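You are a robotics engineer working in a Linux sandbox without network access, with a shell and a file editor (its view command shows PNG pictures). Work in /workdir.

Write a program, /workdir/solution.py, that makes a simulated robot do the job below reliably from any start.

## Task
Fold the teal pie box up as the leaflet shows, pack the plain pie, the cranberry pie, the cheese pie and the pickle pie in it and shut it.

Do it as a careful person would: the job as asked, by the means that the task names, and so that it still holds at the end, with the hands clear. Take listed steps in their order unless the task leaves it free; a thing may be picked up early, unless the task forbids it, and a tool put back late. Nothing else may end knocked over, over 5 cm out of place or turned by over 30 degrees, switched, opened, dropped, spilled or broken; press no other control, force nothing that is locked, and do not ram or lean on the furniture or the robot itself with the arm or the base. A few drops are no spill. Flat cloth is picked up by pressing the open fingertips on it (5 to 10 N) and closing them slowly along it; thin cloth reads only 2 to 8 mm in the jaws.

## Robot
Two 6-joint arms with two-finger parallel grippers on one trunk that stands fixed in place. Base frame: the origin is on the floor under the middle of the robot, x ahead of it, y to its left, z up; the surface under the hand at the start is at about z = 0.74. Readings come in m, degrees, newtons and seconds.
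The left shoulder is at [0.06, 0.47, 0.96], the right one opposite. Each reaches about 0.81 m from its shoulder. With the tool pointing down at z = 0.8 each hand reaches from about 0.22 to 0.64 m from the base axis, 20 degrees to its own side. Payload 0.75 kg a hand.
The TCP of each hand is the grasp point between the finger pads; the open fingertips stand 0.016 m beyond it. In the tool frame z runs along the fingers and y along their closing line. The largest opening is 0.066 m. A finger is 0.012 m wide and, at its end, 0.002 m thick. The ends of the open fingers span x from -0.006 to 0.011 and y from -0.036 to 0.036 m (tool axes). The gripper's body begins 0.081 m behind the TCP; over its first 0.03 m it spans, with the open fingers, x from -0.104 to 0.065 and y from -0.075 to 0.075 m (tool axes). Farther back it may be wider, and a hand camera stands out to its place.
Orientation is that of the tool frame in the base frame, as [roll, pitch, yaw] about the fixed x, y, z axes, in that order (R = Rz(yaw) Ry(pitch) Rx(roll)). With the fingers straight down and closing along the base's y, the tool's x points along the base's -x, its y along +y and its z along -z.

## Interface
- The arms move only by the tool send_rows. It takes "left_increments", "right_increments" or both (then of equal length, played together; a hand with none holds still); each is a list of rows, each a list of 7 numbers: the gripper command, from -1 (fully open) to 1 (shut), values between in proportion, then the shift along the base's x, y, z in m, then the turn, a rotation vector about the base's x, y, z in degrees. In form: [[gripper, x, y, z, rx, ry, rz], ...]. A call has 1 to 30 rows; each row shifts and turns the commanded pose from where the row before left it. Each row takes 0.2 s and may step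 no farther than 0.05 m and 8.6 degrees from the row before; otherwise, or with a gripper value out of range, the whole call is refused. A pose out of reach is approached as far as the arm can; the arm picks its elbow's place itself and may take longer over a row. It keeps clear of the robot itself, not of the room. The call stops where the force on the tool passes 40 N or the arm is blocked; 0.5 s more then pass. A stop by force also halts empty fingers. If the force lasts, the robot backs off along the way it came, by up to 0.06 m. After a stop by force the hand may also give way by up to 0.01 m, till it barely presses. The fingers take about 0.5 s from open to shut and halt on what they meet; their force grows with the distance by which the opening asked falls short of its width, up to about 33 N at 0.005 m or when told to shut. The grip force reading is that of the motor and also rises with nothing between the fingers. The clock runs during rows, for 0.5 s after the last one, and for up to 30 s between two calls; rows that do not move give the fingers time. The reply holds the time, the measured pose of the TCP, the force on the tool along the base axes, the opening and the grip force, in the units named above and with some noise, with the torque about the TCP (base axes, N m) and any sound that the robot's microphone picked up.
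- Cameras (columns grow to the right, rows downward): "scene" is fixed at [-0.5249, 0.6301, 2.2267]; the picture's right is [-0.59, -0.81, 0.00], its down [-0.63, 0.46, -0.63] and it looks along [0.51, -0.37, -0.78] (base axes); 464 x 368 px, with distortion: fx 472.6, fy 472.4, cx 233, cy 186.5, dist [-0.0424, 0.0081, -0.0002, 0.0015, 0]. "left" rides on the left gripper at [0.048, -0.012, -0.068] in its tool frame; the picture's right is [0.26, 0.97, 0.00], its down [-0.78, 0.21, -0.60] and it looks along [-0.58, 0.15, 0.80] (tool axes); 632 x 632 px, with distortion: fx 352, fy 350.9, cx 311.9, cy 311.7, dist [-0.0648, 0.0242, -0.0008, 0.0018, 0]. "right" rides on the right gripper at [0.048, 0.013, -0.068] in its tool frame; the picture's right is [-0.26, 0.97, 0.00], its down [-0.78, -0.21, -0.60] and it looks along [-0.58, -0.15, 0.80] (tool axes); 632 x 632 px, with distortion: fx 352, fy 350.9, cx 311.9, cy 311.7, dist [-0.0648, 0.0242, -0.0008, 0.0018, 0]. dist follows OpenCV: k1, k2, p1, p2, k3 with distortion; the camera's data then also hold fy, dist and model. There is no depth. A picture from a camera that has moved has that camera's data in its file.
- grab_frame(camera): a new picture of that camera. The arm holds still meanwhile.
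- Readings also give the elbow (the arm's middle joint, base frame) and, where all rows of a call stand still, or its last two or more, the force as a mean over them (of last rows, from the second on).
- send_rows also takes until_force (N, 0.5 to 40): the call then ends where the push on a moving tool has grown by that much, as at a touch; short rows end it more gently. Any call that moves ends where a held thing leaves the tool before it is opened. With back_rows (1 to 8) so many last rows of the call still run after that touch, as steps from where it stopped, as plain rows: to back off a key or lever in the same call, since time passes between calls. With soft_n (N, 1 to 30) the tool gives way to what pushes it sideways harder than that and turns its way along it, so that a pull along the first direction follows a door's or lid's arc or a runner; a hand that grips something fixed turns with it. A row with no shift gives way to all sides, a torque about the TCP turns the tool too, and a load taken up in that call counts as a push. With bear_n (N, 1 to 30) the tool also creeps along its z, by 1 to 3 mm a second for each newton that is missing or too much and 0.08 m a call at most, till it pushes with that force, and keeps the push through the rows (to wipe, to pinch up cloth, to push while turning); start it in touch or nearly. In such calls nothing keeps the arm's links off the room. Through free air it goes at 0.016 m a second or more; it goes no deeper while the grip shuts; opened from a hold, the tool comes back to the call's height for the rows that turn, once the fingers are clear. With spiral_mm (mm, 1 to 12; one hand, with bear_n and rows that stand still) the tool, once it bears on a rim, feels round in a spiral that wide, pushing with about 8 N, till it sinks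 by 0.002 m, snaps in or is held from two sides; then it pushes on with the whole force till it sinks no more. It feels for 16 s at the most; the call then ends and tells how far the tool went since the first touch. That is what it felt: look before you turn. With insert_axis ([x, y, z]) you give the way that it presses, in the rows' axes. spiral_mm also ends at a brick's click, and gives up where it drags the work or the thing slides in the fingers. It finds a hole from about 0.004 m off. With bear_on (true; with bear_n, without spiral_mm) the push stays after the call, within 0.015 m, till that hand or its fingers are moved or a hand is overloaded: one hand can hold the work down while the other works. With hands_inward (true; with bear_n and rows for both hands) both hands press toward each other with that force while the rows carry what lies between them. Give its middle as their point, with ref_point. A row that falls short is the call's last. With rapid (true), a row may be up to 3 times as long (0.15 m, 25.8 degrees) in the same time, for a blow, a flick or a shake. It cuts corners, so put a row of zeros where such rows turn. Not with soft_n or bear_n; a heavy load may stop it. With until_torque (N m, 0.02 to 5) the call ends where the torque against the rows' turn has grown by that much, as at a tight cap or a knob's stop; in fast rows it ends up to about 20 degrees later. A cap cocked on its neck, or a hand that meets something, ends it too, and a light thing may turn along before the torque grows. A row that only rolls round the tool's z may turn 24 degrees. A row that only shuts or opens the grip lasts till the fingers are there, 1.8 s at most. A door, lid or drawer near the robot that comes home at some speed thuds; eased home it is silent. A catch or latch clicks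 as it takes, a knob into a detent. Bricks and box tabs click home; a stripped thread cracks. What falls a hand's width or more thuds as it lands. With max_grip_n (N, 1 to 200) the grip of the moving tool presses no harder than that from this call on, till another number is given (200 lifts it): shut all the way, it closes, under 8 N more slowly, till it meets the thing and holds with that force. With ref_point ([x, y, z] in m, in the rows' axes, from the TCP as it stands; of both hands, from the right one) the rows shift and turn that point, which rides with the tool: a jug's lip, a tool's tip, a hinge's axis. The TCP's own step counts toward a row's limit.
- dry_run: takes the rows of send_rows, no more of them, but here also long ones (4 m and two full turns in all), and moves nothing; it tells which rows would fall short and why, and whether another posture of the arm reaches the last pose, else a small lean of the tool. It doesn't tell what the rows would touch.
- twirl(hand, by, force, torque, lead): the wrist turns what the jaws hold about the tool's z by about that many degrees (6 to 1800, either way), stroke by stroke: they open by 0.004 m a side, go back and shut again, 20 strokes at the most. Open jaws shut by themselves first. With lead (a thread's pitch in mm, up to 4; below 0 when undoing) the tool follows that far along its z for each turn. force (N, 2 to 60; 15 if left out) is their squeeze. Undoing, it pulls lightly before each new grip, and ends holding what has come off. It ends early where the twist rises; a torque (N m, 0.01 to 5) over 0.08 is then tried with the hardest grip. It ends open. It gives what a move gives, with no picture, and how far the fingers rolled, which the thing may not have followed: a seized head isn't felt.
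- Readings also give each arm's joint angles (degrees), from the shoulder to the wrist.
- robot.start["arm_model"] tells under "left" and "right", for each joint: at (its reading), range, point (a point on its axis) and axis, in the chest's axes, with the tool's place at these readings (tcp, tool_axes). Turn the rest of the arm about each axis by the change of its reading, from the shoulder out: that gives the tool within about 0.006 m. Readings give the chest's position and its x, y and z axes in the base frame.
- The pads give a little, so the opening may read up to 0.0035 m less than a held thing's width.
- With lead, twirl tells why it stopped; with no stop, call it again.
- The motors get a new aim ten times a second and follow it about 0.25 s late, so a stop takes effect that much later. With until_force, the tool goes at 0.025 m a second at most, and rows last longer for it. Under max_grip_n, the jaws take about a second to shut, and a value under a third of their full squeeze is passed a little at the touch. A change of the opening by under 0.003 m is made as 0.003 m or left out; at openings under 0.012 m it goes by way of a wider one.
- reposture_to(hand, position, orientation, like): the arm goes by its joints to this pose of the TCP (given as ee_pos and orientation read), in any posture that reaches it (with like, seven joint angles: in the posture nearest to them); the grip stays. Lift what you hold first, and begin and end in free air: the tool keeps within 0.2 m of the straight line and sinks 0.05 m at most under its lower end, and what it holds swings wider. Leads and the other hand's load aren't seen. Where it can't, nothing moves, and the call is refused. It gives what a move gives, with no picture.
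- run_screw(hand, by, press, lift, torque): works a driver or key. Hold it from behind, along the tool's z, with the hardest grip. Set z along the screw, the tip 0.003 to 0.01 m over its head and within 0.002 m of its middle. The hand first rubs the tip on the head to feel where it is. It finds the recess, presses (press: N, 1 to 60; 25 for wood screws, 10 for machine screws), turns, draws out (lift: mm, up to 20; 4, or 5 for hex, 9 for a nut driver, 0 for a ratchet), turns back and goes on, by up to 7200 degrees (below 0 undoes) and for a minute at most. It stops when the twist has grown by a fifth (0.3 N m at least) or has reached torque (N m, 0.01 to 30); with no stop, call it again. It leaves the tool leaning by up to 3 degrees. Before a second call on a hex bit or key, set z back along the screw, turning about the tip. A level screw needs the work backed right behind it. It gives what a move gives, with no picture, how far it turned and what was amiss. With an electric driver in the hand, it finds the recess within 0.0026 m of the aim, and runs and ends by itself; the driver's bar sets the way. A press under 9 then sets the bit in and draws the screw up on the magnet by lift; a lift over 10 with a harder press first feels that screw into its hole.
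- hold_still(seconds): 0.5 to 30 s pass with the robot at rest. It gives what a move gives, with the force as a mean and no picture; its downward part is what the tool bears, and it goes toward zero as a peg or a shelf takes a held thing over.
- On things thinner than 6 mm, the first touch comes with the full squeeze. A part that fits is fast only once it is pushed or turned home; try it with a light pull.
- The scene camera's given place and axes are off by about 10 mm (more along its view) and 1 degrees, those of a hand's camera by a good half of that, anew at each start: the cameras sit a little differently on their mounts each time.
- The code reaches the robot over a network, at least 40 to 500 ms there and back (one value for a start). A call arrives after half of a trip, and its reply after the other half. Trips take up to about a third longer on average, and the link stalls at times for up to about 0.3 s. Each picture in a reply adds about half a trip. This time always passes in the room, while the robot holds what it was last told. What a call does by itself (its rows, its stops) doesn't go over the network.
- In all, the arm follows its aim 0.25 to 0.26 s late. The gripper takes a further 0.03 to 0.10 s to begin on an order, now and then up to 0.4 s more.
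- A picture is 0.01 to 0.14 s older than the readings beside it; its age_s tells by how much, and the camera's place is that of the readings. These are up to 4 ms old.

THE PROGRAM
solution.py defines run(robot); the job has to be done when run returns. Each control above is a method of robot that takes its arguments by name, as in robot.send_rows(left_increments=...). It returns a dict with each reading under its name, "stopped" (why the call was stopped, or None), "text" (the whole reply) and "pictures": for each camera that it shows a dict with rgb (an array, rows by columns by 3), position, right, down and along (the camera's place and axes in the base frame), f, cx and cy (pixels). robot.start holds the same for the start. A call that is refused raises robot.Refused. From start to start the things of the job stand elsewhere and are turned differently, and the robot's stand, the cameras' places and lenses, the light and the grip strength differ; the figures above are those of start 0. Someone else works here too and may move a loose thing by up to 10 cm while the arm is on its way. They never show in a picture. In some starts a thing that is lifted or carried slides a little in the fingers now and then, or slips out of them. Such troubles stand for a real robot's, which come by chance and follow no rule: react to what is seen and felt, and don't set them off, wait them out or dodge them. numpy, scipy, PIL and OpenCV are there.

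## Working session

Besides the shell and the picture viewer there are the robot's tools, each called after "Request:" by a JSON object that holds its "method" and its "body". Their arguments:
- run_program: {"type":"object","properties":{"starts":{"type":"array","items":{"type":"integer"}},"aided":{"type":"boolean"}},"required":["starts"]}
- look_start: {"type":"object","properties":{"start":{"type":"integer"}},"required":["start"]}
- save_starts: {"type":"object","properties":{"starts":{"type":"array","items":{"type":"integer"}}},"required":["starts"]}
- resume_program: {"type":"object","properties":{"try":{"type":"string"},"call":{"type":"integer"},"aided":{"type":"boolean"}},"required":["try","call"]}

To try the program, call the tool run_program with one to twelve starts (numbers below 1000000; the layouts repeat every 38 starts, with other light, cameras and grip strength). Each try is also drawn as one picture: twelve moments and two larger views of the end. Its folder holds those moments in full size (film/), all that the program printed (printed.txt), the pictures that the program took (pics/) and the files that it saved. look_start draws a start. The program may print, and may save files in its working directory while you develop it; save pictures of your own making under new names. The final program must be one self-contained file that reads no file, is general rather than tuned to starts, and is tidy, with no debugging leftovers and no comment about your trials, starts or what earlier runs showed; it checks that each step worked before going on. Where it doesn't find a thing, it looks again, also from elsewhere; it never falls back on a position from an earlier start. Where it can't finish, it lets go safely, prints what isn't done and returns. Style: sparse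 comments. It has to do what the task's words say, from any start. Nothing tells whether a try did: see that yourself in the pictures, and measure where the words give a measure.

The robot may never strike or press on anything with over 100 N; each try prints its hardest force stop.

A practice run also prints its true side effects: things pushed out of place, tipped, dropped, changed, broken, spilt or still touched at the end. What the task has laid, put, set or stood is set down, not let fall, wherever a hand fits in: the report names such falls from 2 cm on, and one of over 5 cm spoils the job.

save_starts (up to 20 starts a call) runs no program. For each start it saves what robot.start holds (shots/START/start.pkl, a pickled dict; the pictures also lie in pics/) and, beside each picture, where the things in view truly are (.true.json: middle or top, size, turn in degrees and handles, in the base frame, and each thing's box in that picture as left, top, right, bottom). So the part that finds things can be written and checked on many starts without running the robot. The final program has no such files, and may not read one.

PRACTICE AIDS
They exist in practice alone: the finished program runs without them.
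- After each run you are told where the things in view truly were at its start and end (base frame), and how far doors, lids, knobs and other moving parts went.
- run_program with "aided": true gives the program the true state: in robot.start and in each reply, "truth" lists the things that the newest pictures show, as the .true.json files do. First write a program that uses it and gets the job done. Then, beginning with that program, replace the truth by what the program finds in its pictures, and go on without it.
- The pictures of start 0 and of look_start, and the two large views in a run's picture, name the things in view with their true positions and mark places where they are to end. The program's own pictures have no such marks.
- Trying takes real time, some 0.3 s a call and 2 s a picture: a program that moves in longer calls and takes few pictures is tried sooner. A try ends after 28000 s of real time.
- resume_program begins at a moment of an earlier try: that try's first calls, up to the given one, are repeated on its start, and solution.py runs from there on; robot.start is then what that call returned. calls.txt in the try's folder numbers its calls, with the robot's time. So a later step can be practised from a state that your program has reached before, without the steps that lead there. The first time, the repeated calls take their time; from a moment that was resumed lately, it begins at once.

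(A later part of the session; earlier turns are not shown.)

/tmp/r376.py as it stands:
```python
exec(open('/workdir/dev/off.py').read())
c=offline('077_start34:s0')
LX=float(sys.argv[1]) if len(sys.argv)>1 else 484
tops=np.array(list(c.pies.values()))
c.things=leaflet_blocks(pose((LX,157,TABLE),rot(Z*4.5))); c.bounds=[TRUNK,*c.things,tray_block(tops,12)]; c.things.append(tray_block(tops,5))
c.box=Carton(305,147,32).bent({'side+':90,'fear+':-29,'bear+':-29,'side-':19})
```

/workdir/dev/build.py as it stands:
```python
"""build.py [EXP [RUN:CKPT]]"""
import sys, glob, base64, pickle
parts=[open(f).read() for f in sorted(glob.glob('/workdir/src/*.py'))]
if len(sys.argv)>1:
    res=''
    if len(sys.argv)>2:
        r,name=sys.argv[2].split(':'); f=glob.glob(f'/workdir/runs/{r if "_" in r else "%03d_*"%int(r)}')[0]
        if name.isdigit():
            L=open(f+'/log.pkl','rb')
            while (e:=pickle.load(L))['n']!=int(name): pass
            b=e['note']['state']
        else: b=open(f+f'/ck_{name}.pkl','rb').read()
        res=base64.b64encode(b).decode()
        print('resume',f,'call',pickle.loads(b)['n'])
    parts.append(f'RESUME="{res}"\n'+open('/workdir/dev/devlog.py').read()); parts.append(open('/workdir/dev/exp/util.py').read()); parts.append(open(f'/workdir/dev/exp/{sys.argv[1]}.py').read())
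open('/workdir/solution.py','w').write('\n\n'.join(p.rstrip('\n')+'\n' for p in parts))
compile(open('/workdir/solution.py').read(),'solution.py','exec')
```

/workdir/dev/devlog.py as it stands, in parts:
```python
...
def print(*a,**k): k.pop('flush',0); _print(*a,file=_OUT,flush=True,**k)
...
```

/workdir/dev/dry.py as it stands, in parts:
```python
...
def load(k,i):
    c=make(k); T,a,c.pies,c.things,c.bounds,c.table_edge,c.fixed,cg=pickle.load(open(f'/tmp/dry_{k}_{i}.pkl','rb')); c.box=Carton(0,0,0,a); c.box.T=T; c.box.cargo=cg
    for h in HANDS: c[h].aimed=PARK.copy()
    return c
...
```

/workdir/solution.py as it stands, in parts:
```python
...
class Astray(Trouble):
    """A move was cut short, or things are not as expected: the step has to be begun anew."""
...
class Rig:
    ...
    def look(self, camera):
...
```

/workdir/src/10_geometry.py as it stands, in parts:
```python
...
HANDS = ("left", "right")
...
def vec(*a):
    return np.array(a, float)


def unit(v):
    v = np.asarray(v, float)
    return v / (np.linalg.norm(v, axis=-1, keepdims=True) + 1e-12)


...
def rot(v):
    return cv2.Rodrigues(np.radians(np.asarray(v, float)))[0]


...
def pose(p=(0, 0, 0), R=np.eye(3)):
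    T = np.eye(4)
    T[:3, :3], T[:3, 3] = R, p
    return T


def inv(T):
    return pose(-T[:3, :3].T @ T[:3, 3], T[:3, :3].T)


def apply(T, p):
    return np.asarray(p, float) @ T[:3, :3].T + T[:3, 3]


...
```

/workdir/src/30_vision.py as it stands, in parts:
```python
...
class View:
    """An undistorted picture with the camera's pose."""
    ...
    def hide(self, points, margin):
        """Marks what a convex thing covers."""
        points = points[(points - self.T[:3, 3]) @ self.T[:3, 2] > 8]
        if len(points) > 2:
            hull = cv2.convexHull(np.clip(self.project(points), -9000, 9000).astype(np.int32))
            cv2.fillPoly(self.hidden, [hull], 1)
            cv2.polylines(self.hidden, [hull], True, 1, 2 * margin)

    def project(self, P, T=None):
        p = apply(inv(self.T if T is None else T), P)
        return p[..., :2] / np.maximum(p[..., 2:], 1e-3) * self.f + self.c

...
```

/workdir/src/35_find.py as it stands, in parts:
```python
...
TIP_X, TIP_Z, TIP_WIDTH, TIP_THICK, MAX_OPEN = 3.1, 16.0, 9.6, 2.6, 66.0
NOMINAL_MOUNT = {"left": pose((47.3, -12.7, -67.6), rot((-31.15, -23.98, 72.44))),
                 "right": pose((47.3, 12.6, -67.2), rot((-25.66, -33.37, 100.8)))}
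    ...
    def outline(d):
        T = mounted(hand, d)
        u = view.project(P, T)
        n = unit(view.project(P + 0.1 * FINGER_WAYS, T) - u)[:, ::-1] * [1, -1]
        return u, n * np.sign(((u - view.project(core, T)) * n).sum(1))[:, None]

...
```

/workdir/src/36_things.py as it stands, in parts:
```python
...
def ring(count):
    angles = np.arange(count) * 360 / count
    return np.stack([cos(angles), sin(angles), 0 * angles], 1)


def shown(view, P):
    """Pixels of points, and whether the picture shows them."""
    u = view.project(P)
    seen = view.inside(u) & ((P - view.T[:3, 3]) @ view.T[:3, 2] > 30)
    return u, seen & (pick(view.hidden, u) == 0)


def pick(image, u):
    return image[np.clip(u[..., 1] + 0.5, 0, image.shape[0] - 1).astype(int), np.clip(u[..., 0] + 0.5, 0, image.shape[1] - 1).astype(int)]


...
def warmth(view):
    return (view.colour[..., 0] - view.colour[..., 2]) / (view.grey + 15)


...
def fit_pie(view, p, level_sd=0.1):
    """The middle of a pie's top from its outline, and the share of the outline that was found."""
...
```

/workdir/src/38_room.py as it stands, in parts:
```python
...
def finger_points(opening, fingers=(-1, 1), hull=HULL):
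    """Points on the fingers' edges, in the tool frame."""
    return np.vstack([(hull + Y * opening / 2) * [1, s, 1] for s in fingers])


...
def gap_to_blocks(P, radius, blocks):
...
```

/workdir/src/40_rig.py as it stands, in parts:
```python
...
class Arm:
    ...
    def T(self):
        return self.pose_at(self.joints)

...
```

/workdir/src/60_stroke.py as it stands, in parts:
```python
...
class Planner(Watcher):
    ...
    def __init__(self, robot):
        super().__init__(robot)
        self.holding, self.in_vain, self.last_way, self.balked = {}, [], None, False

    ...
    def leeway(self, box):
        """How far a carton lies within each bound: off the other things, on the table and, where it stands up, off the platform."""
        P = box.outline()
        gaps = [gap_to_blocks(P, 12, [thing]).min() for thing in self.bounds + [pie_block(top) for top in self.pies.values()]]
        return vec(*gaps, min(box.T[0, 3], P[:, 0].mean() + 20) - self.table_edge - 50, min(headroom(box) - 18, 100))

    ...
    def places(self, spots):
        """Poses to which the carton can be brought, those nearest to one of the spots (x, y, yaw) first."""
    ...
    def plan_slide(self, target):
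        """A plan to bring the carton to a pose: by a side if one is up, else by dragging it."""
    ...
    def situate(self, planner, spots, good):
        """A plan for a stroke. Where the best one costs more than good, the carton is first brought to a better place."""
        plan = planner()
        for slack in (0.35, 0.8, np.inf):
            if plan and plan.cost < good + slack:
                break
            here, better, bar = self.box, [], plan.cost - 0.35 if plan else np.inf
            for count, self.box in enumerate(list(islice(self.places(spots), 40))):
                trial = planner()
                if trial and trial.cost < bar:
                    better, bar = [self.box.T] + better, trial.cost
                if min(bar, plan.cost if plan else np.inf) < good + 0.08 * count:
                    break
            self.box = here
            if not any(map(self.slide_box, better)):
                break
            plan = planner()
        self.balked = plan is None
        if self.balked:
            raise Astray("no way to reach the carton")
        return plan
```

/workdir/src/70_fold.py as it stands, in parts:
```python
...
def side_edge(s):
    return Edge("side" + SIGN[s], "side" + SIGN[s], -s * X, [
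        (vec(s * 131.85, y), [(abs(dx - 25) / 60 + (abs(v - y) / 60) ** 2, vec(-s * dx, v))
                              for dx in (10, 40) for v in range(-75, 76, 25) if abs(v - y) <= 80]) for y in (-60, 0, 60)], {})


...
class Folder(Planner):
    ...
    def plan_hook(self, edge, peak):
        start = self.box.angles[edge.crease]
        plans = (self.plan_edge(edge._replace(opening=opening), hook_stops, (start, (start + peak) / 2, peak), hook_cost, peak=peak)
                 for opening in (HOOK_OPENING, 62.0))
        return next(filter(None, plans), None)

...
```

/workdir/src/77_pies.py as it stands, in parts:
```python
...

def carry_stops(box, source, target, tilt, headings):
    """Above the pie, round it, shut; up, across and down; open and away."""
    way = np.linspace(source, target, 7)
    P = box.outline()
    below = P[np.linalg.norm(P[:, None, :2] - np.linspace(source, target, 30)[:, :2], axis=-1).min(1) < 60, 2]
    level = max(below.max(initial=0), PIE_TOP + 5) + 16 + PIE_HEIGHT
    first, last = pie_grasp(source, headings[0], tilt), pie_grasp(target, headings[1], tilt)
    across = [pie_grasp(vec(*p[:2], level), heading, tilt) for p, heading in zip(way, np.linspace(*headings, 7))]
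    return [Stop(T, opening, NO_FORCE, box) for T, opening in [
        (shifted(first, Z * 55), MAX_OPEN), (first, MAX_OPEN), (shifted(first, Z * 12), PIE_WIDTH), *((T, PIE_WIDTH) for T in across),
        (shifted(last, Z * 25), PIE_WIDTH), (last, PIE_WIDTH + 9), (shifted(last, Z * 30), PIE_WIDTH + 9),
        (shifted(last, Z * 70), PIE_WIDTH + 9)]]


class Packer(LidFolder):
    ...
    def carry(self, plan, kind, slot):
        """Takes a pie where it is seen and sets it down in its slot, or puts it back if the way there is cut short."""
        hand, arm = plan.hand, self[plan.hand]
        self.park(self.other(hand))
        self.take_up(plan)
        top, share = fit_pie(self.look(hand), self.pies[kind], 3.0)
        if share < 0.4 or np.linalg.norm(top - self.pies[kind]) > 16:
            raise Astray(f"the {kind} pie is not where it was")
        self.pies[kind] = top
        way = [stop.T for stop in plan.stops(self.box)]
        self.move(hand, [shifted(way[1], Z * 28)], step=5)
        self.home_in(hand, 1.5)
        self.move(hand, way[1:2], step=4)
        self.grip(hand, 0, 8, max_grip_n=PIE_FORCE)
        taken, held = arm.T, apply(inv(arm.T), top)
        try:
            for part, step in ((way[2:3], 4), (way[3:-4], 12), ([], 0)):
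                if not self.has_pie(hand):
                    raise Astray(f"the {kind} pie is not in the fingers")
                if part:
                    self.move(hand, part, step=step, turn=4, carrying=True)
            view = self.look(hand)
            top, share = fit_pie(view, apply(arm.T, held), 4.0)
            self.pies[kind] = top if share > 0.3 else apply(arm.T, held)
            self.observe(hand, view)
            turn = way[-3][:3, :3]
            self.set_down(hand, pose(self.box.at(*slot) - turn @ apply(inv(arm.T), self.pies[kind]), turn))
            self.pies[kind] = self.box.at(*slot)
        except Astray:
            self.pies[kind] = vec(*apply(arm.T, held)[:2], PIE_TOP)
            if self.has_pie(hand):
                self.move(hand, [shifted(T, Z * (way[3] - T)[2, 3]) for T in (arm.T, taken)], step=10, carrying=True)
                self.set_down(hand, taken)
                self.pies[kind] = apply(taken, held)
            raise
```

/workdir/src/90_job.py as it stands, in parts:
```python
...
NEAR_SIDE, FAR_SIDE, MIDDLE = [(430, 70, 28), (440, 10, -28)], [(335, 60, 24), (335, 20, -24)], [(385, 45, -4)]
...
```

```bash
cd /workdir && python3 - <<'E'
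import re
p='src/60_stroke.py'; s=open(p).read()
s=s.replace('''        P = box.outline()
        gaps = [gap_to_blocks(P, 12, [thing]).min()''','''        P, margin = box.outline(), max(12 - 6 * self.balked, -3)
        gaps = [gap_to_blocks(P, margin, [thing]).min()''')
s=s.replace("{}, [], None, False","{}, [], None, 0")
s=s.replace("self.balked = plan is None\n","self.balked = 0 if plan else self.balked + 1\n")
open(p,'w').write(s)
E
cat dev/lib.py | head -20; cat > /tmp/r376b.py <<'E'
exec(open('/tmp/r376.py').read())
for c.balked in (1,2,3):
  t=time.time(); out=[]
  for i,b in enumerate(list(islice(c.places(NEAR_SIDE),14))):
    h=c.box; c.box=b; p=c.plan_hook(side_edge(-1),147); c.box=h
    if p: out.append((i,I(b.T[:2,3]),round(b.yaw),round(p.cost,2),bool(c.plan_slide(b.T))))
  print(LX,c.balked,out,round(time.time()-t))
E
(python3 /tmp/r376b.py 484 > /tmp/o1 & python3 /tmp/r376b.py 478 > /tmp/o2; wait); cat /tmp/o1 /tmp/o2; ls runs/*/log.pkl | wc -l; ls runs/*/log.pkl | head -3; python3 - <<'E'
import pickle
L=pickle.load(open('/workdir/dev/layouts.pkl','rb')); print(type(L), list(L.items())[34] if isinstance(L,dict) else L[34])
E
```

```text
import glob as _g, pickle, json, sys, os
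for _f in sorted(_g.glob('/workdir/src/*.py')): exec(compile(open(_f).read(),_f,'exec'))
np.set_printoptions(precision=2,suppress=True,linewidth=170)
def lastrun(k=-1): return sorted(_g.glob('/workdir/runs/*'),key=lambda s:int(os.path.basename(s).split('_')[0]))[k]
def rundir(n): return _g.glob(f'/workdir/runs/{int(n):03d}_*')[0]
def loadlog(d):
    out=[]
    with open(d+'/log.pkl','rb') as f:
        while True:
            try: out.append(pickle.load(f))
            except EOFError: break
    for e in out:
        for c in e['reply'].get('pictures',{}).values():
            if c['rgb'].ndim==1: c['rgb']=cv2.imdecode(c['rgb'],1)
    return out
def truth_of(s):
    T={}
    for cam in ['left','scene','right']:
        for t in json.load(open(f'/workdir/shots/{s}/pics/000_{cam}.true.json'))['things']: T[t['name']]=t
    return T
484.0 1 [(0, [340, 108], 16, np.float64(5.24), True), (1, [325, 108], 24, np.float64(5.46), True)] 22
484.0 2 [(1, [340, 109], 21, np.float64(4.55), True), (5, [330, 149], 21, np.float64(6.64), True)] 28
484.0 3 [(0, [345, 107], 20, np.float64(4.39), True), (1, [360, 87], 12, np.float64(4.15), True), (2, [330, 87], 28, np.float64(4.75), True), (3, [350, 127], 12, np.float64(5.62), True), (5, [335, 147], 20, np.float64(4.48), True), (11, [355, 187], 12, np.float64(4.91), True)] 36
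478.0 1 [] 15
478.0 2 [] 25
478.0 3 [(0, [340, 87], 20, np.float64(4.35), True)] 30
92
runs/005_start3/log.pkl
runs/006_start18/log.pkl
runs/007_start3/log.pkl
<class 'dict'> (34, (array([321.0166779 , 170.85957244,  24.64292207]), (560, 130, 0), (np.float64(347.25), np.float64(-241.0), np.float64(-131.53874612204584))))
```

```bash
cd /workdir && python3 - <<'E'
p='src/60_stroke.py'; s=open(p).read()
s=s.replace("max(12 - 6 * self.balked, -3)","12 - 6 * min(self.balked, 3)")
s=s.replace('''        """How far a carton lies within each bound: off the other things, on the table and, where it stands up, off the platform."""
''','''        """How far a carton lies within each bound: off the other things, on the table and, where it stands up, off the platform.
        Each time that no place is found for it, it may come nearer to the things."""
''')
open(p,'w').write(s)
p='src/77_pies.py'; s=open(p).read()
s=s.replace('''def carry_stops(''','''def crowding(view, top, closing):
    """How much of the ground is pastry, at the worse of the two places beside a pie where the fingers will come down."""
    patches = np.array([[top + rot(Z * a) @ closing * side * r for a in range(-20, 21, 5) for r in range(31, 42, 2)] for side in (-1, 1)])
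    u, seen = shown(view, patches)
    return (seen & (pick(warmth(view), u) > 0.4)).mean(1).max()


def carry_stops(''')
open(p,'w').write(s)
E
ls runs/*/log.pkl | cut -d/ -f2 | tr '\n' ' '; cat > /tmp/crowd.py <<'E'
exec(open('/workdir/dev/lib.py').read())
def V(f):
    d=json.load(open(f[:-4]+'.json')); d['rgb']=cv2.imread(f)[...,::-1].copy(); return View(d)
res=[]
for f in sorted(_g.glob('/workdir/runs/09[56]_*/pics/*.json')):
    hand=f.split('_')[-1][:-5]
    if hand not in HANDS or int(os.path.basename(f).split('_')[0])<400: continue
    d=json.load(open(f))
    T=pose(np.array(d['position'])*1000,np.stack([d['right'],d['down'],d['along']],1)); tool=T@inv(NOMINAL_MOUNT[hand])
    if not(tool[1,3]<-130 and 808<tool[2,3]<838 and abs(tool[2,1])<0.2): continue
    v=V(f[:-5]+'.png'); g=apply(tool,vec(TIP_X,0,TIP_Z-7.5))-Z*41
    for fi in (-1,1): v.hide(apply(tool,finger_points(66,(fi,))),5)
    top,share=fit_pie(v,g,3.0)
    if share<0.4: continue
    w=warmth(v); ringw=pick(w,v.project(top+np.vstack([ring(60)*r for r in (31,35,40)]))); rim=pick(w,v.project(top+ring(60)*22))
    res.append((round(crowding(v,top,unit(tool[:3,1]*[1,1,0])),2),round(float(np.percentile(ringw,97)),2),round(float(np.percentile(rim,10)),2),f[14:-5]))
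print(len(res)); [print(r) for r in sorted(res)[::-1][:10]]; print(sorted(r[2] for r in res)[:10])
E
python3 /tmp/crowd.py
```

```text
005_start3 006_start18 007_start3 007_start6 008_start27 009_start27 010_start14 010_start27 010_start3 011_start27 012_start27 013_start27 014_start27 015_start27 016_start27 017_start27 018_start27 019_start27 020_start27 021_start27 022_start27 023_start27 024_start27 025_start27 026_start27 027_start27 028_start27 029_start27 030_start27 031_start27 032_start27 033_start27 034_start27 035_start27 036_start27 037_start27 038_start27 039_start27 040_start27 041_start27 042_start27 043_start27 044_start27 045_start27 046_start27 047_start27 048_start27 049_start27 050_start27 051_start27 052_start27 053_start27 054_start27 055_start22 055_start24 055_start27 055_start31 055_start7 055_start8 057_start11 057_start12 057_start2 057_start20 057_start27 057_start33 059_start20 060_start2 061_start2 062_start24 063_start0 064_start0 065_start0 066_start31 067_start31 068_start31 069_start31 070_start31 071_start31 072_start31 074_start0 076_start17 076_start22 076_start30 077_start37 079_start113 080_start60 089_start155 090_start155 091_start322 092_start322 093_start322 094_start322 44
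(np.float64(0.8), 0.78, 0.66, '096_start406/pics/616_right')
(np.float64(0.04), 0.1, 0.69, '096_start406/pics/599_right')
(np.float64(0.02), 0.11, 0.65, '096_start408/pics/521_right')
(np.float64(0.02), 0.1, 0.56, '096_start398/pics/579_right')
(np.float64(0.02), 0.05, 0.48, '096_start381/pics/543_right')
(np.float64(0.02), 0.05, 0.4, '096_start411/pics/684_right')
(np.float64(0.0), 0.9, 0.64, '096_start379/pics/561_right')
(np.float64(0.0), 0.55, 0.47, '096_start411/pics/661_right')
(np.float64(0.0), 0.54, 0.7, '096_start379/pics/599_right')
(np.float64(0.0), 0.42, 0.51, '096_start408/pics/505_right')
[0.19, 0.32, 0.4, 0.44, 0.45, 0.47, 0.47, 0.48, 0.51, 0.51]
```

```bash
cd /workdir && python3 - <<'E'
p='src/77_pies.py'; s=open(p).read()
s=s.replace('''        top, share = fit_pie(self.look(hand), self.pies[kind], 3.0)
        if share < 0.4 or np.linalg.norm(top - self.pies[kind]) > 16:
            raise Astray(f"the {kind} pie is not where it was")
''','''        view = self.look(hand)
        top, share = fit_pie(view, self.pies[kind], 3.0)
        if share < 0.4 or np.linalg.norm(top - self.pies[kind]) > 16:
            raise Astray(f"the {kind} pie is not where it was")
        if crowding(view, top, arm.T[:3, 1]) > 0.12:
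            raise Astray(f"another pie is in the way of the {kind} pie")
''')
s=s.replace('"""How much of the ground is pastry, at the worse of the two places beside a pie where the fingers will come down."""','"""The share of pastry seen at the worse of the two places beside a pie where the fingers will come down."""')
open(p,'w').write(s)
E
python3 dev/build.py && python3 -c "import solution" && diff /tmp/solution_clean_096.py solution.py; cp solution.py /tmp/solution_clean_098.py
```

```text
1543c1543
<         self.holding, self.in_vain, self.last_way, self.balked = {}, [], None, False
---
>         self.holding, self.in_vain, self.last_way, self.balked = {}, [], None, 0
1794,1796c1794,1797
<         """How far a carton lies within each bound: off the other things, on the table and, where it stands up, off the platform."""
<         P = box.outline()
<         gaps = [gap_to_blocks(P, 12, [thing]).min() for thing in self.bounds + [pie_block(top) for top in self.pies.values()]]
---
>         """How far a carton lies within each bound: off the other things, on the table and, where it stands up, off the platform.
>         Each time that no place is found for it, it may come nearer to the things."""
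>         P, margin = box.outline(), 12 - 6 * min(self.balked, 3)
>         gaps = [gap_to_blocks(P, margin, [thing]).min() for thing in self.bounds + [pie_block(top) for top in self.pies.values()]]
1882c1883
<         self.balked = plan is None
---
>         self.balked = 0 if plan else self.balked + 1
2292a2294,2300
> def crowding(view, top, closing):
>     """The share of pastry seen at the worse of the two places beside a pie where the fingers will come down."""
>     patches = np.array([[top + rot(Z * a) @ closing * side * r for a in range(-20, 21, 5) for r in range(31, 42, 2)] for side in (-1, 1)])
>     u, seen = shown(view, patches)
>     return (seen & (pick(warmth(view), u) > 0.4)).mean(1).max()
> 
> 
2351c2359,2360
<         top, share = fit_pie(self.look(hand), self.pies[kind], 3.0)
---
>         view = self.look(hand)
>         top, share = fit_pie(view, self.pies[kind], 3.0)
2353a2363,2364
>         if crowding(view, top, arm.T[:3, 1]) > 0.12:
>             raise Astray(f"another pie is in the way of the {kind} pie")
```

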